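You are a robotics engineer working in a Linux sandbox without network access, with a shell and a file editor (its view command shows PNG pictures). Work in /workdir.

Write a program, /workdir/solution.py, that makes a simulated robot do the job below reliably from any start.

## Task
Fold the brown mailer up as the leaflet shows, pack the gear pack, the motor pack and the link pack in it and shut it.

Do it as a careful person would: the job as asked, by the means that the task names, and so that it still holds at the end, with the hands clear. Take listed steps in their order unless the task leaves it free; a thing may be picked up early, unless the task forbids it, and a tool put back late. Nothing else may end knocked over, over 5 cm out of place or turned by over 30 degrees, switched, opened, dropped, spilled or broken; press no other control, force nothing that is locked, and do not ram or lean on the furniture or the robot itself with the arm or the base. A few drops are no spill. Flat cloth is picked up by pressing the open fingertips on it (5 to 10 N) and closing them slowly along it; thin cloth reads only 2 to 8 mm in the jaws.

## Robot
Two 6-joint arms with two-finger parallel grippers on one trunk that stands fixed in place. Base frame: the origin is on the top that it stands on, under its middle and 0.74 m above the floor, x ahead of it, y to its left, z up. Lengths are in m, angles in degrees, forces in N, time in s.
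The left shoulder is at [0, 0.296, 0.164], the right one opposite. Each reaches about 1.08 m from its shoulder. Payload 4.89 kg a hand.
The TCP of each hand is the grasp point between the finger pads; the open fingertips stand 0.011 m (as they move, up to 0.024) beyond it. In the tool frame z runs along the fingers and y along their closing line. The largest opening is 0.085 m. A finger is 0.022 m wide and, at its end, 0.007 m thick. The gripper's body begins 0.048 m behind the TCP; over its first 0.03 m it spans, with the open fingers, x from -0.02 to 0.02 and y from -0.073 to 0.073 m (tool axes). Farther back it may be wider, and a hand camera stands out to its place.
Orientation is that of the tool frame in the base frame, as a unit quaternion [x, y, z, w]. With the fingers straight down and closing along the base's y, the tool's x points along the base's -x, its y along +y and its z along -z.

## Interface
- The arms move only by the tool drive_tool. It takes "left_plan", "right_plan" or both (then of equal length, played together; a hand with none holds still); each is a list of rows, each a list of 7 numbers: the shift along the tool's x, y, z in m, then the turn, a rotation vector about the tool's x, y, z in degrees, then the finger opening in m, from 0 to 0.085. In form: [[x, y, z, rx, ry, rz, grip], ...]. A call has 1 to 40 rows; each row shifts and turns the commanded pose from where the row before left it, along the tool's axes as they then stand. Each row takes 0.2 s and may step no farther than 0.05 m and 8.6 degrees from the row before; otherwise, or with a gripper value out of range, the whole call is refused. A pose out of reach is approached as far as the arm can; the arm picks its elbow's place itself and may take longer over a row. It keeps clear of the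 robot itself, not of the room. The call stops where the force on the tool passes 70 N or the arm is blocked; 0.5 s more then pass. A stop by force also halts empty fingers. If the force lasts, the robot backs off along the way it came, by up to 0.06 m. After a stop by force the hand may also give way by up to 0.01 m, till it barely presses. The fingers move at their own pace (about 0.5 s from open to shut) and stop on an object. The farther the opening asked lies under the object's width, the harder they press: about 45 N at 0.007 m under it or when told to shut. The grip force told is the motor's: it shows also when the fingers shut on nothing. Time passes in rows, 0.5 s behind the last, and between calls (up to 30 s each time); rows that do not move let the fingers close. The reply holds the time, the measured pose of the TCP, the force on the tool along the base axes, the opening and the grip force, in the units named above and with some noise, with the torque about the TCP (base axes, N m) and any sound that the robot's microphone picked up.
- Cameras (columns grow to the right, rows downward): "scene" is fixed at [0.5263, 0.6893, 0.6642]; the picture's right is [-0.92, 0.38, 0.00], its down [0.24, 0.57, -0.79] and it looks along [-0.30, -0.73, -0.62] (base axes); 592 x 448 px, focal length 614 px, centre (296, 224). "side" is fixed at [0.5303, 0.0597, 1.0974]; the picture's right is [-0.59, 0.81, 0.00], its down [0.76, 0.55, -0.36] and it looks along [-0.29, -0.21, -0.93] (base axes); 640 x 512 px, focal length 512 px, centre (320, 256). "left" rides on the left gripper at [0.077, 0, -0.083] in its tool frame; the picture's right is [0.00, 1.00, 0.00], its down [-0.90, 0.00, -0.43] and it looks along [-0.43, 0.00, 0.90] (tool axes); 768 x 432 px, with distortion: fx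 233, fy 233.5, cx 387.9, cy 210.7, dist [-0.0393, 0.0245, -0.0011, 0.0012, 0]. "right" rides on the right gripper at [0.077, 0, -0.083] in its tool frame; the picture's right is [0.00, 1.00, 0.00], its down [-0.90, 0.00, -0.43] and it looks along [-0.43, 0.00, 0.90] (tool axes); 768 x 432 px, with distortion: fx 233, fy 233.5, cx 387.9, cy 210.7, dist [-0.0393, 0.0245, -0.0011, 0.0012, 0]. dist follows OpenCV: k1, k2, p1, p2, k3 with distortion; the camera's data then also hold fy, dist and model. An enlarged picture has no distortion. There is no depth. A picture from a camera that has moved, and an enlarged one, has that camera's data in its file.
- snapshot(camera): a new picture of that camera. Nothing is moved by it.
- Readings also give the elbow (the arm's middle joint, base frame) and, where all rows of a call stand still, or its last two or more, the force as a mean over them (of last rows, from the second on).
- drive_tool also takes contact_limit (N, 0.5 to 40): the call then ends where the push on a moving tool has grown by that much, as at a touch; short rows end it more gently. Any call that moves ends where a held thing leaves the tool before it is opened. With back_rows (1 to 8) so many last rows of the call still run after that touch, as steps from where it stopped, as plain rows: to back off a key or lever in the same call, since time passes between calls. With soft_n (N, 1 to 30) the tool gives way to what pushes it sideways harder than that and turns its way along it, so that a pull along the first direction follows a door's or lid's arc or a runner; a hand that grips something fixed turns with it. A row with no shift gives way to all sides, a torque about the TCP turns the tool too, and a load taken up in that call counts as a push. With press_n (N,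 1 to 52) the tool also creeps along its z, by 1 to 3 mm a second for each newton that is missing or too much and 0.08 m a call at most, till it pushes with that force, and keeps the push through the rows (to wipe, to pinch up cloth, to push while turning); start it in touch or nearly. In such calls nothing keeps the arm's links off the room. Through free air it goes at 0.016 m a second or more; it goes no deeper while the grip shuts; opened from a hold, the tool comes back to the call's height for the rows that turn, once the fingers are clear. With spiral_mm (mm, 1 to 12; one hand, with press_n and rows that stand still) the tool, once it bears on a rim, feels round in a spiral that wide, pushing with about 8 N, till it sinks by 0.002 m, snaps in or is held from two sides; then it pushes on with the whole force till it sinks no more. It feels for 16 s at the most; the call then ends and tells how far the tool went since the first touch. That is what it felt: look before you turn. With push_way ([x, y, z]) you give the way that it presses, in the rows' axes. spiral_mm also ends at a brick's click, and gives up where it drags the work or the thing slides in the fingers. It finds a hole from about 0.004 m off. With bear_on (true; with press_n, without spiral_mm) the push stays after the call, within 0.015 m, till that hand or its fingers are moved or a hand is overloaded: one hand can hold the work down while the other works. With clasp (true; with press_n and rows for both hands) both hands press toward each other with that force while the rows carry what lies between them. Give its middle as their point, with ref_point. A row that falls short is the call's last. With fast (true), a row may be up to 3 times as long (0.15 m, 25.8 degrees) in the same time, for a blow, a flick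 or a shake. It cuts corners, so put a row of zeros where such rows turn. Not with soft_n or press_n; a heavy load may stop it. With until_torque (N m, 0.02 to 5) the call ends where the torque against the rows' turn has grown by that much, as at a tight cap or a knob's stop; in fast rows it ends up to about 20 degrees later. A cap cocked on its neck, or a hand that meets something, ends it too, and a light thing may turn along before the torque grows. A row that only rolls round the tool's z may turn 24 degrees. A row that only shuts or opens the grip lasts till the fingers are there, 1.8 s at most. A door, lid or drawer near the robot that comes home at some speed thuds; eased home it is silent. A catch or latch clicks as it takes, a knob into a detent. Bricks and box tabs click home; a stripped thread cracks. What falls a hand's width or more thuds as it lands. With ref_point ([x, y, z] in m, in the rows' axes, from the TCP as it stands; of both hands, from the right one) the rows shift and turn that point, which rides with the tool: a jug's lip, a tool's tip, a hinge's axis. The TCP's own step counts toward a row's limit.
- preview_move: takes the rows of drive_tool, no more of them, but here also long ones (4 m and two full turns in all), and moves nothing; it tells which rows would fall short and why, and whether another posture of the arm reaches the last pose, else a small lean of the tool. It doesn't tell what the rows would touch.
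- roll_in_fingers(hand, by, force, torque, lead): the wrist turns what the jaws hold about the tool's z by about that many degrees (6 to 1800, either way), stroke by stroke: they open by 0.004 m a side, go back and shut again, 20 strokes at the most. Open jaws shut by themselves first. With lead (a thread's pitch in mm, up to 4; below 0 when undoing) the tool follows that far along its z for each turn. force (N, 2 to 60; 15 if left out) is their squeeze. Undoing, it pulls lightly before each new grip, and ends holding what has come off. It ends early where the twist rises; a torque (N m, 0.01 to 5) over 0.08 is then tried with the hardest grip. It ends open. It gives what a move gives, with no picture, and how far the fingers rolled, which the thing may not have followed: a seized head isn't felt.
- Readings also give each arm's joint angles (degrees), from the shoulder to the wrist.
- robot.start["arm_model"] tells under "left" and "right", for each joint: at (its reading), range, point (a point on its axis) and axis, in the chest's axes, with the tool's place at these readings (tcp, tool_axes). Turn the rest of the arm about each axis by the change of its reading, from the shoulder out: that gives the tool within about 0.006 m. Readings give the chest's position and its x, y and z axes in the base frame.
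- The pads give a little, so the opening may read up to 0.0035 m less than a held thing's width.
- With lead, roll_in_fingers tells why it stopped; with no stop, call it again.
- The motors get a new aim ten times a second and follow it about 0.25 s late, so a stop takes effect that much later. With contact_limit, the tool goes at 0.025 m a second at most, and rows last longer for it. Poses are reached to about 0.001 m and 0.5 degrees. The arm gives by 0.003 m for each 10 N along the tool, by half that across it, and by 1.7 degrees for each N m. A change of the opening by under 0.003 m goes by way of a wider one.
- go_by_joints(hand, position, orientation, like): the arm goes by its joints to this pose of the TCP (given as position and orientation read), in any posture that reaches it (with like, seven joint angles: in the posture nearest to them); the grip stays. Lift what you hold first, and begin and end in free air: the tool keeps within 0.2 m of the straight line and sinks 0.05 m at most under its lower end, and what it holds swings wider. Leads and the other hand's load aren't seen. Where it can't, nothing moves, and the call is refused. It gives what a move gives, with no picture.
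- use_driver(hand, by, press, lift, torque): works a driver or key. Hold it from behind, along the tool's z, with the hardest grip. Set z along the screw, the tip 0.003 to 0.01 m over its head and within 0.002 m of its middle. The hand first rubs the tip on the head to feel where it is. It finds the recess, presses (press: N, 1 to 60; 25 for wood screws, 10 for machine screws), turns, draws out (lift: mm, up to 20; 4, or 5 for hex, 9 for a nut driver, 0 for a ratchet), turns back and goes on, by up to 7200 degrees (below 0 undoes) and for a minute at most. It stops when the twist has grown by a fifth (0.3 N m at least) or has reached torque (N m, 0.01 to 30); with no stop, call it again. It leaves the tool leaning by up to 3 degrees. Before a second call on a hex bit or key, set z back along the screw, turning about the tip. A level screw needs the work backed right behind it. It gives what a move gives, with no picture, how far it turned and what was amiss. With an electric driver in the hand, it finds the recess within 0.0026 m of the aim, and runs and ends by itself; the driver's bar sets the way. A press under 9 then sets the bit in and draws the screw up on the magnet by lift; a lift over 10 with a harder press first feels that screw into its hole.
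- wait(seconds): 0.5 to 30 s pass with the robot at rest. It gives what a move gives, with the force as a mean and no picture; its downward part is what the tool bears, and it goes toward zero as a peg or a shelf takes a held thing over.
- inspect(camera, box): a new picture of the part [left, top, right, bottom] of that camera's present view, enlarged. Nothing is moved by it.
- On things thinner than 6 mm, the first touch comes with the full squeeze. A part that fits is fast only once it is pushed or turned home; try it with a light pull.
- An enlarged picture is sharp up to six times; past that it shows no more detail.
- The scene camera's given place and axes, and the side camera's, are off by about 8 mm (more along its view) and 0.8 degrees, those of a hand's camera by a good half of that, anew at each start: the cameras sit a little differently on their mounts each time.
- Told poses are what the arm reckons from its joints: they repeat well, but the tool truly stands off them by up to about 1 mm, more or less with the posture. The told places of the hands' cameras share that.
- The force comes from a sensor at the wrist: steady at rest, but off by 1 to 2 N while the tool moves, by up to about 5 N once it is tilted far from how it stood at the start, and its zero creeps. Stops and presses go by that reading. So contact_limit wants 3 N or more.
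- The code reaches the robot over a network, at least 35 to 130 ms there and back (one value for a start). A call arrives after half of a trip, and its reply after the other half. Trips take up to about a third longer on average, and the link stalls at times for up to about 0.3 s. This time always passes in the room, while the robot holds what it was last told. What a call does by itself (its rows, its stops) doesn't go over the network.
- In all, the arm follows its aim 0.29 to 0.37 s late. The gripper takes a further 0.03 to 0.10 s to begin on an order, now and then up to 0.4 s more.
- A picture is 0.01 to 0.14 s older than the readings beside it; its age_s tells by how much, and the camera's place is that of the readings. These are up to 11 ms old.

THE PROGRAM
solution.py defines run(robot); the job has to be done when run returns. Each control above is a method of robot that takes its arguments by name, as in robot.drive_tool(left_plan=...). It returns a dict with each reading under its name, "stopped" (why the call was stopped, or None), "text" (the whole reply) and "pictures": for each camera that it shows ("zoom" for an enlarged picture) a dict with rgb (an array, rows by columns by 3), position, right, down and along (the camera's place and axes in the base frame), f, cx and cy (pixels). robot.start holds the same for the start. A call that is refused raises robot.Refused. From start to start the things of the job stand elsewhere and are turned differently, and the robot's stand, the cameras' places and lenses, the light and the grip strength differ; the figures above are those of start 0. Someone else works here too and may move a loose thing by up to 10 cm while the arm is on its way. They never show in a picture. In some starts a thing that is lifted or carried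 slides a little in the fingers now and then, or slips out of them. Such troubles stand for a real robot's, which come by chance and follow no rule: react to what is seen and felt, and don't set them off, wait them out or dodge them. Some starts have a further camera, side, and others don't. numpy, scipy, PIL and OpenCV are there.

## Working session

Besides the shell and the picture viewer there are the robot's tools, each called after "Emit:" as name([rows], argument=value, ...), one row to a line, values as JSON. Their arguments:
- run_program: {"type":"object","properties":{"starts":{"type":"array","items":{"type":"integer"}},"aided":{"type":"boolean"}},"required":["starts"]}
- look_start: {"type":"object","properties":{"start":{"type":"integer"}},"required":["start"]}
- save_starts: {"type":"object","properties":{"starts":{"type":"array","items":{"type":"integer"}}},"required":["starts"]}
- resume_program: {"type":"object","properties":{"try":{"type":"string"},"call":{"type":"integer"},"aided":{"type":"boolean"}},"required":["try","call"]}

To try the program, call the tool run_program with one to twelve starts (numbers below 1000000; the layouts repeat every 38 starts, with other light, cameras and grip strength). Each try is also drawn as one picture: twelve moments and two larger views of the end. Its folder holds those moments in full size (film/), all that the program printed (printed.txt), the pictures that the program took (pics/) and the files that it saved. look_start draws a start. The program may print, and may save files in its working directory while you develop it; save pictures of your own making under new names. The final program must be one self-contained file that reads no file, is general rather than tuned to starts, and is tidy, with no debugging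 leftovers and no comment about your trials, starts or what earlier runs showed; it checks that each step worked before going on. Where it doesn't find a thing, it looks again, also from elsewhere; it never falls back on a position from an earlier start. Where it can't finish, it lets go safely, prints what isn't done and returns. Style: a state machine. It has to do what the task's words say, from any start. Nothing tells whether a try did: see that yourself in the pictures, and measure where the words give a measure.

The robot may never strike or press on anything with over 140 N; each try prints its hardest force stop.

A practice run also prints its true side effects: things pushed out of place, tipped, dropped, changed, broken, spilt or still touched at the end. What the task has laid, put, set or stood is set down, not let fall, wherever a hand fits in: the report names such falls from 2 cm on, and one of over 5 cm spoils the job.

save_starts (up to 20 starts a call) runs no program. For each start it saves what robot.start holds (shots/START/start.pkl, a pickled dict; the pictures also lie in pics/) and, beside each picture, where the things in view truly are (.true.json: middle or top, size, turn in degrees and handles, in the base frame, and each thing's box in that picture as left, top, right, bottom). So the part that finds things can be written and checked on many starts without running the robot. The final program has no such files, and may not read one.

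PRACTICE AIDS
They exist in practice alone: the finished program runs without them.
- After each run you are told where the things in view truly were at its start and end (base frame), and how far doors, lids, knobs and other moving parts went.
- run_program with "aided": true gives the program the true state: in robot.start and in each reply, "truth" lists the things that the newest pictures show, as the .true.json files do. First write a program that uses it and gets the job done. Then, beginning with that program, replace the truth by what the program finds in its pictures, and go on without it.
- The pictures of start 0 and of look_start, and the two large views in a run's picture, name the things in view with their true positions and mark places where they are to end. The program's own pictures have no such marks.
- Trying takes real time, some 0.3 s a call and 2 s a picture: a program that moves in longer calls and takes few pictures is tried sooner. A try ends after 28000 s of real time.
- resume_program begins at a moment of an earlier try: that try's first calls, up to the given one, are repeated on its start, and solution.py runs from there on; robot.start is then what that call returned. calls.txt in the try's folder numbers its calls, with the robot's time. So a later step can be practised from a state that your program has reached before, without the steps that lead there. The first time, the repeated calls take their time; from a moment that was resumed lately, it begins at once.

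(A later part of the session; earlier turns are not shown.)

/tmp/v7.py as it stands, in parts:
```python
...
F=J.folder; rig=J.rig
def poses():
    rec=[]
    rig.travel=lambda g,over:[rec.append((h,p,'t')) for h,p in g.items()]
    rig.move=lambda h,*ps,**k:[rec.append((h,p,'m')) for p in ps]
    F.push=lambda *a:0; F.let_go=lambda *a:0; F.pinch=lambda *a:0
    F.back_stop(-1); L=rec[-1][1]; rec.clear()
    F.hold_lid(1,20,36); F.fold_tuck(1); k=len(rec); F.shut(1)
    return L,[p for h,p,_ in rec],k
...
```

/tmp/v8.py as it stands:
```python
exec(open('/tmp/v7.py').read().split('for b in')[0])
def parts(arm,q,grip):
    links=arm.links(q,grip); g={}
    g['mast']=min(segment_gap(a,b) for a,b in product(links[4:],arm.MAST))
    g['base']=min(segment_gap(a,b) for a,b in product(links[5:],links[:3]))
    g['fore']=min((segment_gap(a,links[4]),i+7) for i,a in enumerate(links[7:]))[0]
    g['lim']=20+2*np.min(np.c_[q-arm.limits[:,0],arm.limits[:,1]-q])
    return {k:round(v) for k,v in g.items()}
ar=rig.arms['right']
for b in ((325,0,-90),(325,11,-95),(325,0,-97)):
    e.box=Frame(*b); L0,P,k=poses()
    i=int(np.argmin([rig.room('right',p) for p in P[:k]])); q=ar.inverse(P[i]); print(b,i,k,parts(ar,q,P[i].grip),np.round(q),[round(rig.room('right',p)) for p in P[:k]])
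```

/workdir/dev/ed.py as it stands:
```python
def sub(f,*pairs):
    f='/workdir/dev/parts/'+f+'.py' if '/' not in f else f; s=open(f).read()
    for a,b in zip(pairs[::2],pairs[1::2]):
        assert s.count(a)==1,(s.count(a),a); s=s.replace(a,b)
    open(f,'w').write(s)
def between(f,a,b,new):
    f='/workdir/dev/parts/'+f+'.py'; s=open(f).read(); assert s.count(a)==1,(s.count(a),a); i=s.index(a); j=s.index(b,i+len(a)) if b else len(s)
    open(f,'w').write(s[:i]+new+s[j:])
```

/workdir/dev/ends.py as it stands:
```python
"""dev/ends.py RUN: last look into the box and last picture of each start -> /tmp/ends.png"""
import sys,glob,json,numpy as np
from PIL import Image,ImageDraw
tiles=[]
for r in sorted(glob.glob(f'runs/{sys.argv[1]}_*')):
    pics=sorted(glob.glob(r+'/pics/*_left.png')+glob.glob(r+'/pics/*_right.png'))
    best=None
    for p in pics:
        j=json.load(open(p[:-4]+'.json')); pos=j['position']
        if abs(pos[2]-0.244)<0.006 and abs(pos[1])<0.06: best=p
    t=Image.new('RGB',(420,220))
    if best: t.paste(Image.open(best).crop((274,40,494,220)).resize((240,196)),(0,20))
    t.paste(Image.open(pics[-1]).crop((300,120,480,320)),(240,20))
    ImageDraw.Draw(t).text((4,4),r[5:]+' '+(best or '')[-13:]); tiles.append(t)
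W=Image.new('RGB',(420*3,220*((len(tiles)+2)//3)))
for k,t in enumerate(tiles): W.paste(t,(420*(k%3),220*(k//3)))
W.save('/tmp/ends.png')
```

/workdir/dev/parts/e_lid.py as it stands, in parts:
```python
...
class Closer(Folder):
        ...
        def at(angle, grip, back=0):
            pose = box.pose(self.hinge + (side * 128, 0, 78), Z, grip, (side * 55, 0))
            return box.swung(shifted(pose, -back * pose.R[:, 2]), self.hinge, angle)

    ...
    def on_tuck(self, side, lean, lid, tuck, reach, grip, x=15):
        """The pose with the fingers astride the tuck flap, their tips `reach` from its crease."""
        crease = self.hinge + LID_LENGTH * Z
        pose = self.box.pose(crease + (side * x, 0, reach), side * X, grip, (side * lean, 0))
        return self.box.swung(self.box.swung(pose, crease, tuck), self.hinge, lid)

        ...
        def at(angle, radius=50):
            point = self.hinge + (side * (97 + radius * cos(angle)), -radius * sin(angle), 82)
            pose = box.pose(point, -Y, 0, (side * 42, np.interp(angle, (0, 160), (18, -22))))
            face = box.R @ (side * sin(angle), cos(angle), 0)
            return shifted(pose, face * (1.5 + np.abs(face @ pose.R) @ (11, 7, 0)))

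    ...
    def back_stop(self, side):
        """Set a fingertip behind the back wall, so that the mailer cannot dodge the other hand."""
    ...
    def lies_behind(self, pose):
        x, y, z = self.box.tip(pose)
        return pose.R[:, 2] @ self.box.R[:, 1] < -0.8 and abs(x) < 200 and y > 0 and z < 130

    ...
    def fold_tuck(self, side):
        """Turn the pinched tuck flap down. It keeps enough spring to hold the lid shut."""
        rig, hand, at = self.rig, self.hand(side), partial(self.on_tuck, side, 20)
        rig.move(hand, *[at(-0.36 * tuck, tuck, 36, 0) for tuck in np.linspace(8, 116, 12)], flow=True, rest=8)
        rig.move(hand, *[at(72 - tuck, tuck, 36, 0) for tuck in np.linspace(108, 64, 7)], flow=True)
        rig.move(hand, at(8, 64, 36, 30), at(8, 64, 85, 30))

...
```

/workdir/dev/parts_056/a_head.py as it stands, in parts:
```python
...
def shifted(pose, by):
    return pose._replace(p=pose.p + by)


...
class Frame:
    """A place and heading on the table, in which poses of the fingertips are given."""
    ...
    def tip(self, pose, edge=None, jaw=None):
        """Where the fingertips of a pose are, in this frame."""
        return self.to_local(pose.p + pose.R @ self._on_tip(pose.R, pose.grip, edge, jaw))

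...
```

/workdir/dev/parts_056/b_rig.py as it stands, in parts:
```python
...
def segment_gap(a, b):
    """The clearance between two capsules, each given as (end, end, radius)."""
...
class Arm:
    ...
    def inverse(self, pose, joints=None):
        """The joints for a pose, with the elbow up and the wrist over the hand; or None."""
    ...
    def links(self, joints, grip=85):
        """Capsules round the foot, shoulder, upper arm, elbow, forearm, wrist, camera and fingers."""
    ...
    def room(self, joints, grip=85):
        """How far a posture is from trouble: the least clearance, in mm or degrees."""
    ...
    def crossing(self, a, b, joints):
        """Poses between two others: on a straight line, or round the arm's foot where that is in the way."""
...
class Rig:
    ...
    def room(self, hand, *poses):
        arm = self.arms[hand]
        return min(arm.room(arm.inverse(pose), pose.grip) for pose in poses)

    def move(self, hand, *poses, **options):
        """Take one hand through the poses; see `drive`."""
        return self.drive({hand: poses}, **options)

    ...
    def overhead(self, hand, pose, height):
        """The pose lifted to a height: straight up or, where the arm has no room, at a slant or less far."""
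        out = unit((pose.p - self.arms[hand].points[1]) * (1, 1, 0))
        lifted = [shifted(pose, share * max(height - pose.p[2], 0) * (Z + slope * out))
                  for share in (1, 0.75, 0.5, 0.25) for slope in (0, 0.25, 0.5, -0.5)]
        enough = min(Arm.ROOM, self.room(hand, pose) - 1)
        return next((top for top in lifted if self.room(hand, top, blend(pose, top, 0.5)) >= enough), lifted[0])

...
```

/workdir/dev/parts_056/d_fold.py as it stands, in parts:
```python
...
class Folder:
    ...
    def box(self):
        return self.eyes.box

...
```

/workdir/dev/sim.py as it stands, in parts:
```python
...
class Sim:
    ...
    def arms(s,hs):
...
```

```bash
cd /workdir && PYTHONPATH=dev python3 - <<'E'
from ed import *
sub('e_lid',"rig.move(hand, at(8, 64, 36, 30), at(8, 64, 85, 30))","rig.move(hand, at(8, 64, 36, 30), self.on_tuck(side, 30, 8, 64, 85, 30))")
E
cat > /tmp/v10.py <<'E'
exec(open('/tmp/v8.py').read().split('for b in (')[0])
al=rig.arms['left']
for b in ((325,0,-83),(325,0,-90),(325,11,-95),(325,0,-98),(305,10,-90),(305,10,-95),(340,-10,-86)):
    e.box=Frame(*b); L,P,k=poses(); ll=al.links(al.inverse(L),0); print(b)
    for lean in (20,30):
        p=F.on_tuck(1,lean,8,64,85,30); a=rig.overhead('right',p,290); bb=rig.overhead('right',P[k],290)
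        way=[p,a,*ar.crossing(a,bb,ar.inverse(p)),bb,P[k]]
        print('   ',lean,[round(rig.room('right',w)) for w in way],[round(min(segment_gap(x,c) for i,x in enumerate(ll) for j,c in enumerate(ar.links(ar.inverse(w),74)) if min(i,j)<9)) for w in way],[round(e.box.tip(w)[2]) for w in way])
    rec=[]; rig.move=lambda h,*ps,**k:rec.extend(ps); F.back_stop(-1); print('    left way',[round(rig.room('left',p)) for p in rec], F.lies_behind(rec[-1]))
    p=rec[-1]; c=shifted(p,e.box.R@(0,57,0)); print('    leave',[round(rig.room('left',x)) for x in (c,shifted(c,e.box.R@(-250,0,0)),shifted(c,e.box.R@(0,70,0)),shifted(c,e.box.R@(-250,70,0)))])
E
python3 /tmp/v10.py
```

```text
(325, 0, -83)
    20 [42, 47, 54, 64, 73, 75, 76, 77, 78, 77, 77, 76, 61, 74] [177, 144, 138, 128, 117, 110, 103, 87, 80, 85, 100, 97, 81, 44] [228, 283, 279, 276, 273, 270, 268, 267, 266, 266, 268, 270, 279, 184]
    30 [31, 37, 44, 55, 68, 78, 78, 77, 77, 77, 76, 76, 75, 61, 74] [179, 146, 141, 137, 130, 123, 121, 113, 103, 99, 102, 112, 96, 81, 44] [228, 284, 280, 276, 273, 271, 269, 267, 266, 266, 267, 268, 270, 279, 184]
    left way [73, 73, 68, 68] True
    leave [69, 75, 34, 75]
(325, 0, -90)
    20 [33, 33, 42, 51, 61, 71, 75, 76, 77, 78, 77, 75, 71, 73] [148, 116, 109, 99, 89, 84, 76, 63, 60, 70, 89, 96, 80, 44] [228, 283, 280, 276, 273, 270, 268, 267, 266, 266, 268, 270, 279, 184]
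    30 [39, 44, 50, 59, 71, 76, 77, 77, 78, 77, 77, 76, 75, 71, 73] [150, 118, 113, 109, 101, 95, 93, 86, 78, 78, 85, 99, 95, 80, 44] [228, 284, 280, 277, 274, 271, 269, 267, 266, 266, 267, 268, 270, 279, 184]
    left way [74, 74, 68, 69] True
    leave [53, 76, 9, 63]
(325, 11, -95)
    20 [15, 15, 22, 36, 48, 60, 73, 76, 77, 78, 77, 75, 73, 73] [125, 92, 86, 75, 65, 61, 52, 40, 41, 55, 77, 82, 80, 44] [228, 283, 280, 276, 273, 271, 268, 267, 266, 266, 268, 270, 279, 184]
    30 [44, 44, 53, 62, 72, 74, 76, 77, 78, 77, 76, 74, 73, 73] [128, 95, 90, 83, 75, 70, 68, 58, 56, 66, 82, 84, 80, 44] [228, 284, 280, 276, 273, 270, 268, 267, 266, 266, 268, 270, 279, 184]
    left way [75, 75, 61, 70] True
    leave [44, 77, -7, 47]
(325, 0, -98)
    20 [9, 9, 17, 32, 46, 60, 74, 76, 78, 77, 75, 72, 72] [114, 83, 75, 64, 56, 55, 40, 37, 50, 73, 78, 80, 44] [228, 283, 280, 276, 273, 270, 268, 266, 266, 267, 269, 279, 184]
    30 [36, 36, 45, 55, 65, 73, 76, 77, 78, 77, 76, 74, 72, 72] [117, 85, 80, 75, 67, 64, 62, 53, 54, 65, 77, 81, 80, 44] [228, 284, 280, 277, 273, 270, 268, 267, 266, 266, 268, 270, 279, 184]
    left way [75, 75, 52, 64] True
    leave [33, 74, -33, 33]
(305, 10, -90)
    20 [25, 26, 34, 42, 55, 66, 74, 76, 77, 78, 77, 75, 73, 73] [156, 121, 114, 102, 90, 84, 75, 56, 50, 59, 81, 96, 80, 44] [228, 283, 280, 276, 273, 270, 268, 267, 266, 266, 268, 270, 279, 184]
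    30 [42, 47, 53, 62, 74, 76, 77, 77, 78, 77, 76, 75, 73, 73] [158, 123, 117, 110, 99, 93, 90, 75, 68, 73, 89, 96, 80, 44] [228, 284, 280, 276, 273, 270, 268, 267, 266, 266, 268, 270, 279, 184]
    left way [74, 74, 70, 69] True
    leave [65, 76, 27, 74]
(305, 10, -95)
    20 [11, 10, 12, 24, 47, 61, 74, 77, 78, 77, 75, 72, 72] [136, 101, 93, 79, 69, 66, 47, 36, 45, 69, 84, 80, 44] [228, 283, 280, 276, 273, 270, 268, 266, 266, 267, 269, 279, 184]
    30 [37, 38, 46, 56, 66, 74, 76, 77, 78, 77, 76, 74, 72, 72] [139, 103, 98, 90, 80, 74, 72, 58, 54, 62, 80, 86, 80, 44] [228, 284, 280, 277, 273, 270, 268, 267, 266, 266, 268, 270, 279, 184]
    left way [74, 75, 70, 70] True
    leave [54, 77, 10, 58]
(340, -10, -86)
    20 [43, 48, 55, 65, 73, 75, 76, 77, 78, 78, 77, 76, 63, 74] [160, 130, 124, 115, 106, 101, 95, 83, 80, 87, 102, 97, 81, 44] [228, 283, 279, 276, 273, 270, 268, 267, 266, 266, 268, 270, 279, 184]
    30 [32, 38, 45, 56, 68, 78, 78, 78, 77, 77, 77, 76, 75, 63, 74] [162, 132, 127, 124, 119, 114, 112, 106, 99, 98, 103, 113, 96, 81, 44] [228, 284, 280, 276, 273, 271, 269, 267, 266, 266, 267, 268, 270, 279, 184]
    left way [73, 73, 67, 69] True
    leave [52, 75, 9, 68]
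```

```bash
cd /workdir && awk 'length>120' dev/parts/*.py; dev/build && cp solution.py dev/final_057.py && cp -r dev/parts dev/parts_057 && python3 dev/lidrep.py 049 056 | cut -c1-200; python3 dev/ends.py 056
```

```text
1958 solution.py
419 | (328,1,271) l-56 w-1/-0 t1 | (328,-1,273) l0 w-0/-1 t-1 | (325,-2,273) l-3 w88/-1 t1 | (322,-3,273) l-2 w86/91 t1 | (324,-3,273) l84 w86/91 t87
421 | (327,2,269) l-52 w0/-0 t2 | (326,-0,271) l-1 w0/-0 t-0 | (323,-0,272) l-2 w88/-1 t2 | (320,-0,272) l-2 w87/90 t2 | (322,-0,271) l85 w87/90 t90
428 | (328,3,272) l-56 w-1/1 t1 | (330,1,273) l1 w1/1 t-3 | (329,0,274) l-3 w92/-1 t1 | (331,-0,274) l-4 w91/89 t0 | (332,-1,274) l85 w91/89 t90
429 | (329,-0,270) l-52 w-0/1 t2 | (329,-3,272) l1 w0/-0 t-1 | (326,-2,271) l-2 w91/-0 t1 | (325,-2,271) l-1 w91/88 t1 | (326,-2,271) l85 w91/88 t90
434 | (330,1,270) l-51 w-0/-0 t2 | (327,-3,273) l2 w0/1 t10 | (327,-3,274) l-1 w91/-1 t12 | (333,-3,274) l-1 w91/89 t10 | (332,5,275) l85 w91/89 t88
440 | (327,1,270) l-56 w-1/0 t2 | (326,-4,273) l2 w-1/-4 t-7 | (324,-4,273) l-2 w89/-1 t1 | (320,-4,273) l-2 w88/89 t1 | (322,-4,273) l84 w88/89 t90
446 | (328,5,271) l-56 w-0/0 t2 | (329,4,272) l3 w-2/-2 t-5 | (327,4,273) l-2 w89/-0 t1 | (325,4,272) l-1 w88/89 t-0 | (325,3,272) l85 w88/89 t90
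447 | (328,-2,271) l-51 w1/-2 t2 | (330,-3,272) l0 w0/-1 t-0 | (327,-3,272) l-2 w90/-1 t1 | (326,-3,272) l-2 w90/90 t1 | (326,-3,271) l85 w90/90 t90
448 | (327,2,270) l-51 w0/1 t3 | (327,-0,271) l2 w1/-3 t-7 | (323,-0,271) l-3 w88/-1 t0 | (319,-0,271) l-2 w88/88 t1 | (320,0,271) l85 w88/88 t90
449 | (327,2,270) l-52 w-1/1 t3 | (330,0,270) l1 w-1/-1 t-2 | (327,1,271) l-1 w90/-1 t0 | (325,1,270) l-1 w88/87 t0 | (326,1,270) l85 w88/87 t90
049_start451 n=0
454 | (329,3,271) l-55 w-0/1 t2 | (327,-1,273) l-1 w1/-0 t0 | (326,-0,273) l-1 w89/-0 t1 | (324,-1,273) l-2 w88/91 t2 | (328,1,273) l84 w88/91 t90
457 | (320,0,272) l-51 w0/-1 t3 | (322,-1,273) l1 w-1/-0 t-1 | (319,-0,272) l-2 w89/-1 t0 | (317,-0,272) l-2 w88/90 t0 | (317,1,271) l85 w88/90 t90
459 | (327,-1,269) l-46 w3/-1 t2 | (328,-1,270) l6 w1/1 t-7 | (331,-1,269) l3 w82/-2 t-10 | (332,-0,269) l2 w83/86 t-5 | (330,-1,268) l84 w83/86 t90
466 | (329,3,270) l-52 w-1/1 t3 | (327,-0,273) l-1 w0/-1 t-0 | (325,-0,272) l-3 w90/-1 t2 | (323,1,272) l-3 w89/89 t1 | (327,1,272) l85 w89/89 t90
467 | (335,1,270) l-51 w-0/1 t3 | (334,-2,273) l1 w0/1 t-2 | (335,-2,273) l-2 w88/-1 t1 | (333,-2,273) l-1 w87/88 t-0 | (335,-2,273) l84 w87/88 t87
471 | (327,5,269) l-50 w-1/-1 t2 | (326,4,270) l5 w1/0 t-0 | (324,4,270) l-0 w90/-0 t-1 | (324,4,270) l-0 w90/-1 t-1 | (325,10,265) l-1 w90/1 t-2 | (325,10,265) l0 w89/89 t-4 | (326,11,264) l8 w89/91 
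478 | (330,5,270) l-53 w-1/-0 t2 | (332,4,270) l0 w-1/-1 t-2 | (329,4,270) l-2 w89/-2 t0 | (326,3,270) l-2 w87/89 t1 | (328,3,270) l84 w87/89 t90
484 | (327,-0,270) l-54 w-1/-0 t2 | (328,-3,271) l1 w-0/-0 t-1 | (326,-3,271) l-1 w89/-1 t1 | (324,-2,270) l-1 w89/89 t1 | (324,-2,270) l85 w89/89 t90
485 | (330,0,270) l-52 w0/-1 t2 | (333,1,269) l-1 w-1/-1 t-1 | (329,1,269) l-2 w90/-1 t1 | (328,2,269) l-2 w89/89 t1 | (329,2,268) l85 w89/89 t90
488 | (327,1,270) l-52 w-0/0 t3 | (327,-2,271) l-1 w0/-1 t0 | (323,-2,271) l-3 w89/-1 t2 | (322,-2,271) l-2 w88/89 t1 | (323,-1,270) l85 w88/89 t90
490 | (329,5,271) l-52 w1/1 t2 | (327,1,273) l-1 w-0/-1 t-0 | (325,2,273) l-2 w88/-1 t2 | (324,2,273) l-2 w87/89 t1 | (327,2,273) l84 w87/89 t90
491 | (327,2,270) l-52 w-0/0 t2 | (327,-0,272) l1 w-0/-1 t-1 | (329,0,272) l1 w90/-1 t-1 | (327,1,271) l-2 w88/88 t0 | (330,1,271) l85 w88/88 t90
493 | (328,-2,270) l-45 w-1/-1 t2 | (325,-6,273) l3 w2/-0 t-0 | (324,-6,272) l0 w90/1 t-1 | (324,-5,272) l0 w89/89 t-2 | (321,-5,272) l85 w89/89 t90
```

View /tmp/ends.png

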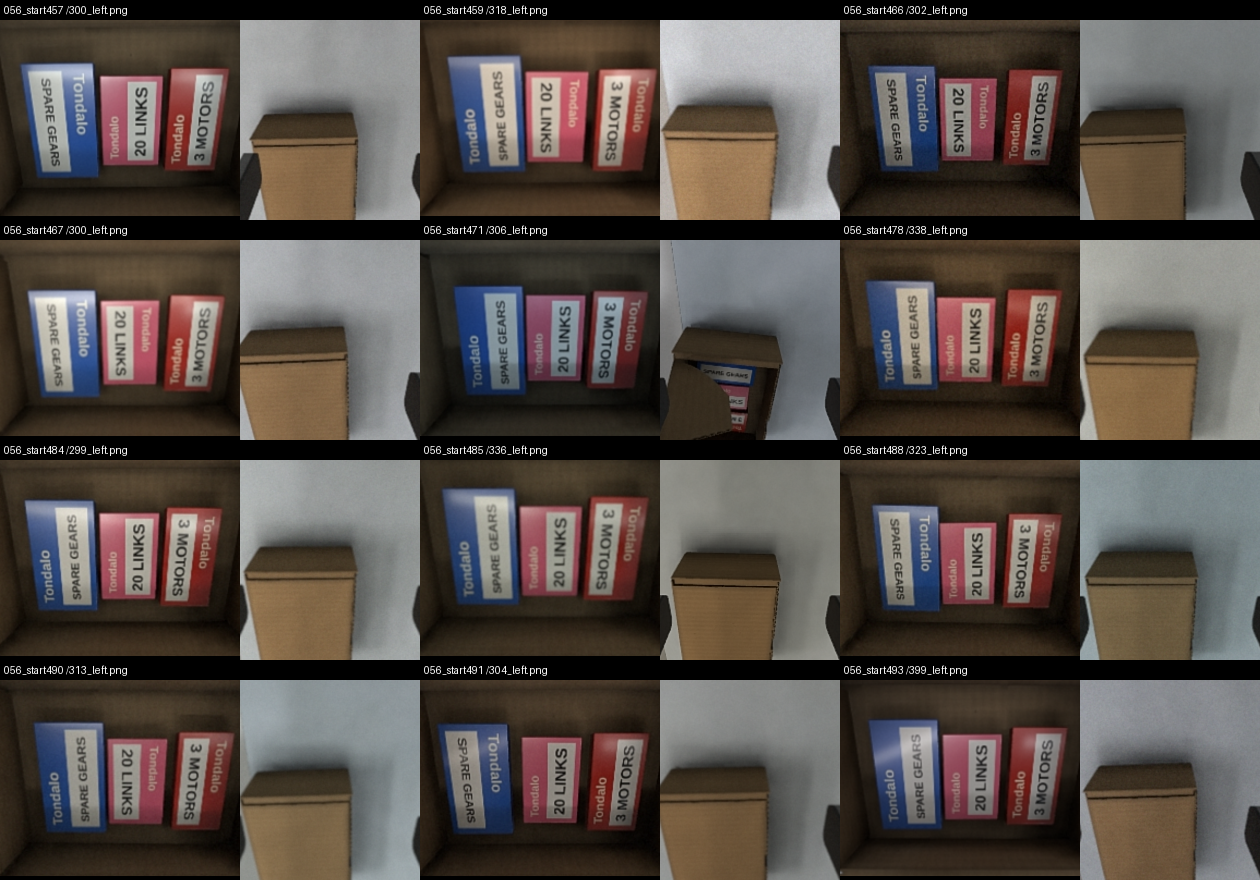

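Emit:
run_program(starts=[471,486,487,492,494,497,501,505,509,510,518,527])

```text
start 471: the program ran to its end; ended at 642 s after 320 calls; force stops 0; side effects: none; picture: runs/057_start471/film.png
truly, at the start (base frame, m): brown mailer middle [0.279, 0.087, 0.002], turned 116.0 degrees; gear pack middle [0.1, -0.259, 0.008], turned -110.0 degrees; brown mailer inside top [0.276, 0.085, 0.003], turned 116.0 degrees; motor pack middle [0.297, 0.376, 0.009], turned 67.0 degrees; link pack middle [0.286, 0.534, 0.008], turned -144.0 degrees; brown mailer left front ear middle [0.431, 0.011, 0.002], turned to -0.0 degrees (shut 90.0, open 0.0); brown mailer left outer wall middle [0.344, -0.043, 0.002], turned to -0.0 degrees (shut 90.0, open 0.0); brown mailer left wall top middle [0.361, -0.078, 0.002], turned to 0.0 degrees (shut 90.0, open 0.0); brown mailer front wall middle [0.372, 0.133, 0.002], turned to 0.0 degrees (shut 90.0, open 0.0); brown mailer left inner wall middle [0.379, -0.114, 0.002], turned to 0.0 degrees (shut 90.0, open 0.0); brown mailer left back ear middle [0.248, -0.079, 0.002], turned to 0.0 degrees (shut 90.0, open 0.0); brown mailer back wall middle [0.187, 0.041, 0.002], turned to -0.0 degrees (shut 90.0, open 0.0); brown mailer right front ear middle [0.311, 0.253, 0.002], turned to -0.0 degrees (shut 90.0, open 0.0); brown mailer right outer wall middle [0.215, 0.217, 0.002], turned to -0.0 degrees (shut 90.0, open 0.0); brown mailer left lid wing middle [0.151, -0.115, 0.002], turned to 0.0 degrees (shut 90.0, open 0.0); brown mailer lid middle [0.096, -0.003, 0.002], turned to -0.0 degrees (shut 90.0, open 0.0)
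truly, at the end (base frame, m): brown mailer middle [0.329, 0.004, 0.002], turned -89.0 degrees; gear pack middle [0.332, -0.048, 0.011], turned 180.0 degrees; brown mailer inside top [0.333, 0.004, 0.003], turned -89.0 degrees; motor pack middle [0.327, 0.06, 0.012], turned 1.0 degrees; link pack middle [0.332, 0.01, 0.011], turned -179.0 degrees; brown mailer left wall top middle [0.327, 0.109, 0.074], turned to 91.7 degrees (shut 90.0, open 0.0); brown mailer right wall top middle [0.33, -0.101, 0.075], turned to 88.3 degrees (shut 90.0, open 0.0); brown mailer left lid wing middle [0.33, 0.1, 0.046], turned to 91.1 degrees (shut 90.0, open 0.0); brown mailer left outer wall middle [0.327, 0.112, 0.038], turned to 89.6 degrees (shut 90.0, open 0.0); brown mailer right lid wing middle [0.332, -0.093, 0.046], turned to 91.4 degrees (shut 90.0, open 0.0); brown mailer left front ear middle [0.291, 0.108, 0.036], turned to 89.6 degrees (shut 90.0, open 0.0); brown mailer left inner wall middle [0.328, 0.105, 0.038], turned to 87.7 degrees (shut 90.0, open 0.0); brown mailer right outer wall middle [0.33, -0.105, 0.038], turned to 89.6 degrees (shut 90.0, open 0.0); brown mailer right front ear middle [0.294, -0.102, 0.036], turned to 89.6 degrees (shut 90.0, open 0.0); brown mailer right inner wall middle [0.33, -0.098, 0.039], turned to 91.2 degrees (shut 90.0, open 0.0); brown mailer left back ear middle [0.364, 0.109, 0.037], turned to 89.6 degrees (shut 90.0, open 0.0)
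truly, parts that move: brown mailer left front ear turns from 90 (shut) to 0 (open) degrees: -0 at the start, -76.6 to 149.8 on the way, 89.6 at the end; brown mailer left outer wall turns from 90 (shut) to 0 (open) degrees: -0 at the start, -0.1 to 90.3 on the way, 89.6 at the end; brown mailer left wall top turns from 90 (shut) to 0 (open) degrees: 0 at the start, 0 to 92.8 on the way, 91.7 at the end; brown mailer front wall turns from 90 (shut) to 0 (open) degrees: 0 at the start, 0 to 160.9 on the way, 90.6 at the end; brown mailer left inner wall turns from 90 (shut) to 0 (open) degrees: 0 at the start, -0.9 to 110.2 on the way, 87.7 at the end; brown mailer left back ear turns from 90 (shut) to 0 (open) degrees: 0 at the start, -77.7 to 147.6 on the way, 89.6 at the end; brown mailer back wall turns from 90 (shut) to 0 (open) degrees: -0 at the start, -0.4 to 161.3 on the way, 89.1 at the end; brown mailer right front ear turns from 90 (shut) to 0 (open) degrees: -0 at the start, -76.6 to 149.4 on the way, 89.6 at the end
Trouble with packing the link pack: the fingers did not close on the link pack
The mailer is folded, packed and shut.

start 486: the program ran to its end; ended at 604 s after 315 calls; force stops 0; side effects: none; picture: runs/057_start486/film.png
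truly, at the start (base frame, m): brown mailer middle [0.266, -0.066, 0.002], turned 121.0 degrees; gear pack middle [0.263, -0.538, 0.008], turned -10.0 degrees; brown mailer inside top [0.263, -0.068, 0.003], turned 121.0 degrees; motor pack middle [0.35, 0.184, 0.009], turned -96.0 degrees; link pack middle [0.318, 0.287, 0.008], turned -90.0 degrees; brown mailer left inner wall middle [0.38, -0.259, 0.002], turned to 0.0 degrees (shut 90.0, open 0.0); brown mailer left wall top middle [0.36, -0.225, 0.002], turned to 0.0 degrees (shut 90.0, open 0.0); brown mailer left front ear middle [0.423, -0.131, 0.002], turned to -0.0 degrees (shut 90.0, open 0.0); brown mailer left outer wall middle [0.34, -0.191, 0.002], turned to 0.0 degrees (shut 90.0, open 0.0); brown mailer front wall middle [0.355, -0.014, 0.002], turned to 0.0 degrees (shut 90.0, open 0.0); brown mailer right front ear middle [0.285, 0.102, 0.002], turned to -0.0 degrees (shut 90.0, open 0.0); brown mailer left back ear middle [0.248, -0.234, 0.002], turned to 0.0 degrees (shut 90.0, open 0.0)
truly, at the end (base frame, m): brown mailer middle [0.327, -0.006, 0.002], turned -90.0 degrees; gear pack middle [0.329, -0.058, 0.011], turned -1.0 degrees; brown mailer inside top [0.331, -0.006, 0.003], turned -90.0 degrees; motor pack middle [0.329, 0.052, 0.012], turned -1.0 degrees; link pack middle [0.33, -0.002, 0.011], turned -1.0 degrees; brown mailer right wall top middle [0.327, -0.111, 0.075], turned to 88.4 degrees (shut 90.0, open 0.0); brown mailer left wall top middle [0.327, 0.099, 0.074], turned to 91.8 degrees (shut 90.0, open 0.0); brown mailer right lid wing middle [0.328, -0.102, 0.046], turned to 91.8 degrees (shut 90.0, open 0.0); brown mailer left lid wing middle [0.328, 0.089, 0.046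], turned to 93.5 degrees (shut 90.0, open 0.0); brown mailer right outer wall middle [0.327, -0.114, 0.038], turned to 89.6 degrees (shut 90.0, open 0.0); brown mailer right front ear middle [0.291, -0.111, 0.037], turned to 89.6 degrees (shut 90.0, open 0.0); brown mailer left outer wall middle [0.327, 0.103, 0.038], turned to 89.6 degrees (shut 90.0, open 0.0); brown mailer right inner wall middle [0.327, -0.107, 0.039], turned to 91.1 degrees (shut 90.0, open 0.0); brown mailer left front ear middle [0.29, 0.099, 0.037], turned to 89.6 degrees (shut 90.0, open 0.0); brown mailer left inner wall middle [0.327, 0.095, 0.038], turned to 87.6 degrees (shut 90.0, open 0.0); brown mailer right back ear middle [0.363, -0.111, 0.037], turned to 89.6 degrees (shut 90.0, open 0.0)
truly, parts that move: brown mailer left inner wall turns from 90 (shut) to 0 (open) degrees: 0 at the start, -0.5 to 109.7 on the way, 87.6 at the end; brown mailer left wall top turns from 90 (shut) to 0 (open) degrees: 0 at the start, 0 to 92.5 on the way, 91.8 at the end; brown mailer left front ear turns from 90 (shut) to 0 (open) degrees: -0 at the start, -76.3 to 150.8 on the way, 89.6 at the end; brown mailer left outer wall turns from 90 (shut) to 0 (open) degrees: 0 at the start, -0.1 to 90.3 on the way, 89.6 at the end; brown mailer front wall turns from 90 (shut) to 0 (open) degrees: 0 at the start, 0 to 160.8 on the way, 90.3 at the end; brown mailer right front ear turns from 90 (shut) to 0 (open) degrees: -0 at the start, -76.3 to 149.9 on the way, 89.6 at the end; brown mailer left back ear turns from 90 (shut) to 0 (open) degrees: 0 at the start, -77.4 to 148.1 on the way, 89.6 at the end; brown mailer back wall turns from 90 (shut) to 0 (open) degrees: -0 at the start, -0 to 161.2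 on the way, 90 at the end
The mailer is folded, packed and shut.

start 487: the program ran to its end; ended at 633 s after 316 calls; force stops 0; side effects: none; picture: runs/057_start487/film.png
truly, at the start (base frame, m): brown mailer middle [0.282, -0.094, 0.002], turned 74.0 degrees; gear pack middle [0.3, -0.537, 0.008], turned 131.0 degrees; brown mailer inside top [0.278, -0.093, 0.003], turned 74.0 degrees; motor pack middle [0.202, 0.169, 0.009], turned 170.0 degrees; link pack middle [0.186, 0.315, 0.008], turned 67.0 degrees; brown mailer right front ear middle [0.417, 0.008, 0.002], turned to -0.0 degrees (shut 90.0, open 0.0); brown mailer right inner wall middle [0.344, 0.122, 0.002], turned to 0.0 degrees (shut 90.0, open 0.0); brown mailer right wall top middle [0.333, 0.084, 0.002], turned to 0.0 degrees (shut 90.0, open 0.0); brown mailer right outer wall middle [0.322, 0.046, 0.002], turned to -0.0 degrees (shut 90.0, open 0.0); brown mailer left front ear middle [0.342, -0.252, 0.002], turned to -0.0 degrees (shut 90.0, open 0.0); brown mailer front wall middle [0.381, -0.122, 0.002], turned to 0.0 degrees (shut 90.0, open 0.0)
truly, at the end (base frame, m): brown mailer middle [0.318, -0.002, 0.002], turned -88.0 degrees; gear pack middle [0.321, -0.058, 0.011], turned -179.0 degrees; brown mailer inside top [0.322, -0.002, 0.003], turned -88.0 degrees; motor pack middle [0.321, 0.056, 0.012], turned 1.0 degrees; link pack middle [0.32, 0.0, 0.011], turned 1.0 degrees; brown mailer left wall top middle [0.315, 0.103, 0.074], turned to 91.7 degrees (shut 90.0, open 0.0); brown mailer right wall top middle [0.321, -0.107, 0.075], turned to 87.3 degrees (shut 90.0, open 0.0); brown mailer right lid wing middle [0.322, -0.099, 0.047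], turned to 89.4 degrees (shut 90.0, open 0.0); brown mailer left lid wing middle [0.316, 0.093, 0.047], turned to 94.1 degrees (shut 90.0, open 0.0); brown mailer right front ear middle [0.285, -0.108, 0.037], turned to 89.6 degrees (shut 90.0, open 0.0); brown mailer left outer wall middle [0.315, 0.107, 0.038], turned to 89.6 degrees (shut 90.0, open 0.0); brown mailer right outer wall middle [0.321, -0.11, 0.038], turned to 89.6 degrees (shut 90.0, open 0.0); brown mailer left front ear middle [0.279, 0.102, 0.037], turned to 89.6 degrees (shut 90.0, open 0.0); brown mailer left inner wall middle [0.315, 0.099, 0.038], turned to 87.7 degrees (shut 90.0, open 0.0); brown mailer right inner wall middle [0.321, -0.103, 0.039], turned to 92.2 degrees (shut 90.0, open 0.0); brown mailer left back ear middle [0.352, 0.104, 0.037], turned to 89.6 degrees (shut 90.0, open 0.0)
truly, parts that move: brown mailer right front ear turns from 90 (shut) to 0 (open) degrees: -0 at the start, -76.8 to 150.5 on the way, 89.6 at the end; brown mailer right inner wall turns from 90 (shut) to 0 (open) degrees: 0 at the start, -0.5 to 121.1 on the way, 92.2 at the end; brown mailer right wall top turns from 90 (shut) to 0 (open) degrees: 0 at the start, 0 to 88.4 on the way, 87.3 at the end; brown mailer right outer wall turns from 90 (shut) to 0 (open) degrees: -0 at the start, -0.1 to 90.4 on the way, 89.6 at the end; brown mailer left front ear turns from 90 (shut) to 0 (open) degrees: -0 at the start, -76.8 to 150.1 on the way, 89.6 at the end; brown mailer front wall turns from 90 (shut) to 0 (open) degrees: 0 at the start, 0 to 161 on the way, 90.1 at the end; brown mailer left outer wall turns from 90 (shut) to 0 (open) degrees: 0 at the start, -0.1 to 90.3 on the way, 89.6 at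 the end; brown mailer left wall top turns from 90 (shut) to 0 (open) degrees: 0 at the start, 0 to 92.8 on the way, 91.7 at the end
The mailer is folded, packed and shut.

start 492: the program ran to its end; ended at 635 s after 338 calls; force stops 0; side effects: none; picture: runs/057_start492/film.png
truly, at the start (base frame, m): brown mailer middle [0.246, -0.018, 0.002], turned 71.0 degrees; gear pack middle [0.31, -0.463, 0.008], turned -106.0 degrees; brown mailer inside top [0.242, -0.017, 0.003], turned 71.0 degrees; motor pack middle [0.27, 0.331, 0.009], turned 170.0 degrees; link pack middle [0.16, 0.327, 0.008], turned 170.0 degrees; brown mailer right inner wall middle [0.32, 0.193, 0.002], turned to 0.0 degrees (shut 90.0, open 0.0); brown mailer right wall top middle [0.307, 0.156, 0.002], turned to 0.0 degrees (shut 90.0, open 0.0); brown mailer right front ear middle [0.387, 0.075, 0.002], turned to -0.0 degrees (shut 90.0, open 0.0); brown mailer front wall middle [0.343, -0.053, 0.002], turned to 0.0 degrees (shut 90.0, open 0.0); brown mailer right outer wall middle [0.294, 0.118, 0.002], turned to -0.0 degrees (shut 90.0, open 0.0); brown mailer left front ear middle [0.297, -0.18, 0.002], turned to -0.0 degrees (shut 90.0, open 0.0)
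truly, at the end (base frame, m): brown mailer middle [0.321, 0.0, 0.002], turned -90.0 degrees; gear pack middle [0.322, -0.05, 0.011], turned 180.0 degrees; brown mailer inside top [0.325, 0.0, 0.003], turned -90.0 degrees; motor pack middle [0.325, 0.06, 0.012], turned 179.0 degrees; link pack middle [0.324, 0.005, 0.011], turned -179.0 degrees; brown mailer right wall top middle [0.322, -0.105, 0.075], turned to 89.3 degrees (shut 90.0, open 0.0); brown mailer left wall top middle [0.32, 0.106, 0.074], turned to 93.6 degrees (shut 90.0, open 0.0); brown mailer right lid wing middle [0.324, -0.096, 0.046], turned to 91.2 degrees (shut 90.0, open 0.0); brown mailer left lid wing middle [0.322, 0.096, 0.047], turned to 92.9 degrees (shut 90.0, open 0.0); brown mailer right outer wall middle [0.322, -0.108, 0.038], turned to 89.6 degrees (shut 90.0, open 0.0); brown mailer left outer wall middle [0.32, 0.109, 0.038], turned to 89.6 degrees (shut 90.0, open 0.0); brown mailer right front ear middle [0.286, -0.105, 0.036], turned to 89.6 degrees (shut 90.0, open 0.0); brown mailer left front ear middle [0.284, 0.105, 0.036], turned to 89.6 degrees (shut 90.0, open 0.0); brown mailer right inner wall middle [0.322, -0.101, 0.039], turned to 90.2 degrees (shut 90.0, open 0.0); brown mailer left inner wall middle [0.32, 0.102, 0.038], turned to 85.8 degrees (shut 90.0, open 0.0); brown mailer left back ear middle [0.357, 0.106, 0.037], turned to 89.6 degrees (shut 90.0, open 0.0)
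truly, parts that move: brown mailer right inner wall turns from 90 (shut) to 0 (open) degrees: 0 at the start, -0.9 to 120.6 on the way, 90.2 at the end; brown mailer right wall top turns from 90 (shut) to 0 (open) degrees: 0 at the start, 0 to 90.3 on the way, 89.3 at the end; brown mailer right front ear turns from 90 (shut) to 0 (open) degrees: -0 at the start, -76.7 to 152.2 on the way, 89.6 at the end; brown mailer front wall turns from 90 (shut) to 0 (open) degrees: 0 at the start, 0 to 160.9 on the way, 91 at the end; brown mailer right outer wall turns from 90 (shut) to 0 (open) degrees: -0 at the start, -0.1 to 90.4 on the way, 89.6 at the end; brown mailer left front ear turns from 90 (shut) to 0 (open) degrees: -0 at the start, -76.7 to 150.8 on the way, 89.6 at the end; brown mailer left outer wall turns from 90 (shut) to 0 (open) degrees: 0 at the start, -0.1 to 90.4 on the way, 89.6 at the end; brown mailer left wall top turns from 90 (shut) to 0 (open) degrees: 0 at the start, 0 to 95 on the way, 93.6 at the end
Trouble with packing the gear pack: stopped in row 6 (left hand): the held thing left the tool; the commanded pose is now the measured one
The mailer is folded, packed and shut.

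start 494: the program ran to its end; ended at 654 s after 324 calls; force stops 0; side effects: none; picture: runs/057_start494/film.png
truly, at the start (base frame, m): brown mailer middle [0.245, -0.135, 0.002], turned 128.0 degrees; gear pack middle [0.276, -0.502, 0.008], turned 122.0 degrees; brown mailer inside top [0.242, -0.137, 0.003], turned 128.0 degrees; motor pack middle [0.227, 0.138, 0.009], turned -25.0 degrees; link pack middle [0.197, 0.305, 0.008], turned 176.0 degrees; brown mailer left inner wall middle [0.382, -0.312, 0.002], turned to 0.0 degrees (shut 90.0, open 0.0); brown mailer left wall top middle [0.358, -0.281, 0.002], turned to 0.0 degrees (shut 90.0, open 0.0); brown mailer left outer wall middle [0.334, -0.249, 0.002], turned to 0.0 degrees (shut 90.0, open 0.0); brown mailer front wall middle [0.326, -0.072, 0.002], turned to 0.0 degrees (shut 90.0, open 0.0); brown mailer left back ear middle [0.247, -0.304, 0.002], turned to 0.0 degrees (shut 90.0, open 0.0); brown mailer left front ear middle [0.408, -0.179, 0.002], turned to -0.0 degrees (shut 90.0, open 0.0); brown mailer right front ear middle [0.242, 0.034, 0.002], turned to -0.0 degrees (shut 90.0, open 0.0); brown mailer left lid wing middle [0.159, -0.359, 0.002], turned to 0.0 degrees (shut 90.0, open 0.0)
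truly, at the end (base frame, m): brown mailer middle [0.323, -0.001, 0.002], turned -93.0 degrees; gear pack middle [0.324, -0.054, 0.011], turned 176.0 degrees; brown mailer inside top [0.327, -0.001, 0.003], turned -93.0 degrees; motor pack middle [0.33, 0.057, 0.012], turned -3.0 degrees; link pack middle [0.326, 0.004, 0.011], turned 177.0 degrees; brown mailer right wall top middle [0.318, -0.106, 0.075], turned to 86.5 degrees (shut 90.0, open 0.0); brown mailer left wall top middle [0.328, 0.104, 0.075], turned to 90.7 degrees (shut 90.0, open 0.0); brown mailer right lid wing middle [0.32, -0.097, 0.046], turned to 92.7 degrees (shut 90.0, open 0.0); brown mailer right outer wall middle [0.318, -0.11, 0.038], turned to 89.6 degrees (shut 90.0, open 0.0); brown mailer left lid wing middle [0.33, 0.095, 0.046], turned to 91.5 degrees (shut 90.0, open 0.0); brown mailer left front ear middle [0.292, 0.106, 0.036], turned to 89.6 degrees (shut 90.0, open 0.0); brown mailer right inner wall middle [0.318, -0.102, 0.039], turned to 92.9 degrees (shut 90.0, open 0.0); brown mailer right front ear middle [0.282, -0.104, 0.036], turned to 89.6 degrees (shut 90.0, open 0.0); brown mailer left outer wall middle [0.328, 0.107, 0.038], turned to 89.6 degrees (shut 90.0, open 0.0); brown mailer left inner wall middle [0.328, 0.1, 0.038], turned to 88.8 degrees (shut 90.0, open 0.0); brown mailer right back ear middle [0.355, -0.108, 0.037], turned to 89.6 degrees (shut 90.0, open 0.0)
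truly, parts that move: brown mailer left inner wall turns from 90 (shut) to 0 (open) degrees: 0 at the start, -0.4 to 110.4 on the way, 88.8 at the end; brown mailer left wall top turns from 90 (shut) to 0 (open) degrees: 0 at the start, 0 to 91.7 on the way, 90.7 at the end; brown mailer left outer wall turns from 90 (shut) to 0 (open) degrees: 0 at the start, -0.1 to 90.4 on the way, 89.6 at the end; brown mailer front wall turns from 90 (shut) to 0 (open) degrees: 0 at the start, 0 to 160.8 on the way, 91 at the end; brown mailer left back ear turns from 90 (shut) to 0 (open) degrees: 0 at the start, -77.6 to 148.2 on the way, 89.6 at the end; brown mailer left front ear turns from 90 (shut) to 0 (open) degrees: -0 at the start, -76.1 to 149.9 on the way, 89.6 at the end; brown mailer right front ear turns from 90 (shut) to 0 (open) degrees: -0 at the start, -76.1 to 150.7 on the way, 89.6 at the end; brown mailer left lid wing turns from 90 (shut) to 0 (open) degrees: 0 at the start, 0 to 158.4 on the way, 91.5 at the end
The mailer is folded, packed and shut.

start 497: the program ran to its end; ended at 658 s after 355 calls; force stops 0; side effects: none; picture: runs/057_start497/film.png
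truly, at the start (base frame, m): brown mailer middle [0.23, -0.068, 0.002], turned 83.0 degrees; gear pack middle [0.27, -0.521, 0.008], turned 146.0 degrees; brown mailer inside top [0.226, -0.067, 0.003], turned 83.0 degrees; motor pack middle [0.301, 0.298, 0.009], turned 148.0 degrees; link pack middle [0.035, 0.201, 0.008], turned -28.0 degrees; brown mailer right front ear middle [0.348, 0.054, 0.002], turned to -0.0 degrees (shut 90.0, open 0.0); brown mailer left front ear middle [0.315, -0.214, 0.002], turned to -0.0 degrees (shut 90.0, open 0.0); brown mailer front wall middle [0.332, -0.08, 0.002], turned to 0.0 degrees (shut 90.0, open 0.0); brown mailer right inner wall middle [0.257, 0.155, 0.002], turned to 0.0 degrees (shut 90.0, open 0.0); brown mailer right wall top middle [0.253, 0.116, 0.002], turned to 0.0 degrees (shut 90.0, open 0.0); brown mailer right outer wall middle [0.248, 0.076, 0.002], turned to -0.0 degrees (shut 90.0, open 0.0); brown mailer left inner wall middle [0.203, -0.29, 0.002], turned to 0.0 degrees (shut 90.0, open 0.0); brown mailer left wall top middle [0.208, -0.251, 0.002], turned to 0.0 degrees (shut 90.0, open 0.0); brown mailer left outer wall middle [0.213, -0.212, 0.002], turned to 0.0 degrees (shut 90.0, open 0.0)
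truly, at the end (base frame, m): brown mailer middle [0.325, 0.004, 0.002], turned -89.0 degrees; gear pack middle [0.33, -0.049, 0.011], turned -179.0 degrees; brown mailer inside top [0.329, 0.004, 0.003], turned -89.0 degrees; motor pack middle [0.333, 0.063, 0.012], turned 1.0 degrees; link pack middle [0.331, 0.007, 0.011], turned 1.0 degrees; brown mailer right wall top middle [0.326, -0.101, 0.075], turned to 89.7 degrees (shut 90.0, open 0.0); brown mailer left wall top middle [0.324, 0.109, 0.074], turned to 92.3 degrees (shut 90.0, open 0.0); brown mailer right lid wing middle [0.327, -0.092, 0.046], turned to 92.5 degrees (shut 90.0, open 0.0); brown mailer left lid wing middle [0.325, 0.101, 0.046], turned to 91.0 degrees (shut 90.0, open 0.0); brown mailer right outer wall middle [0.326, -0.104, 0.038], turned to 89.6 degrees (shut 90.0, open 0.0); brown mailer right front ear middle [0.29, -0.101, 0.037], turned to 89.6 degrees (shut 90.0, open 0.0); brown mailer left outer wall middle [0.324, 0.113, 0.038], turned to 89.6 degrees (shut 90.0, open 0.0); brown mailer left front ear middle [0.288, 0.109, 0.037], turned to 89.6 degrees (shut 90.0, open 0.0); brown mailer right inner wall middle [0.326, -0.097, 0.039], turned to 89.7 degrees (shut 90.0, open 0.0); brown mailer left inner wall middle [0.324, 0.106, 0.038], turned to 87.1 degrees (shut 90.0, open 0.0); brown mailer right back ear middle [0.363, -0.1, 0.037], turned to 89.6 degrees (shut 90.0, open 0.0)
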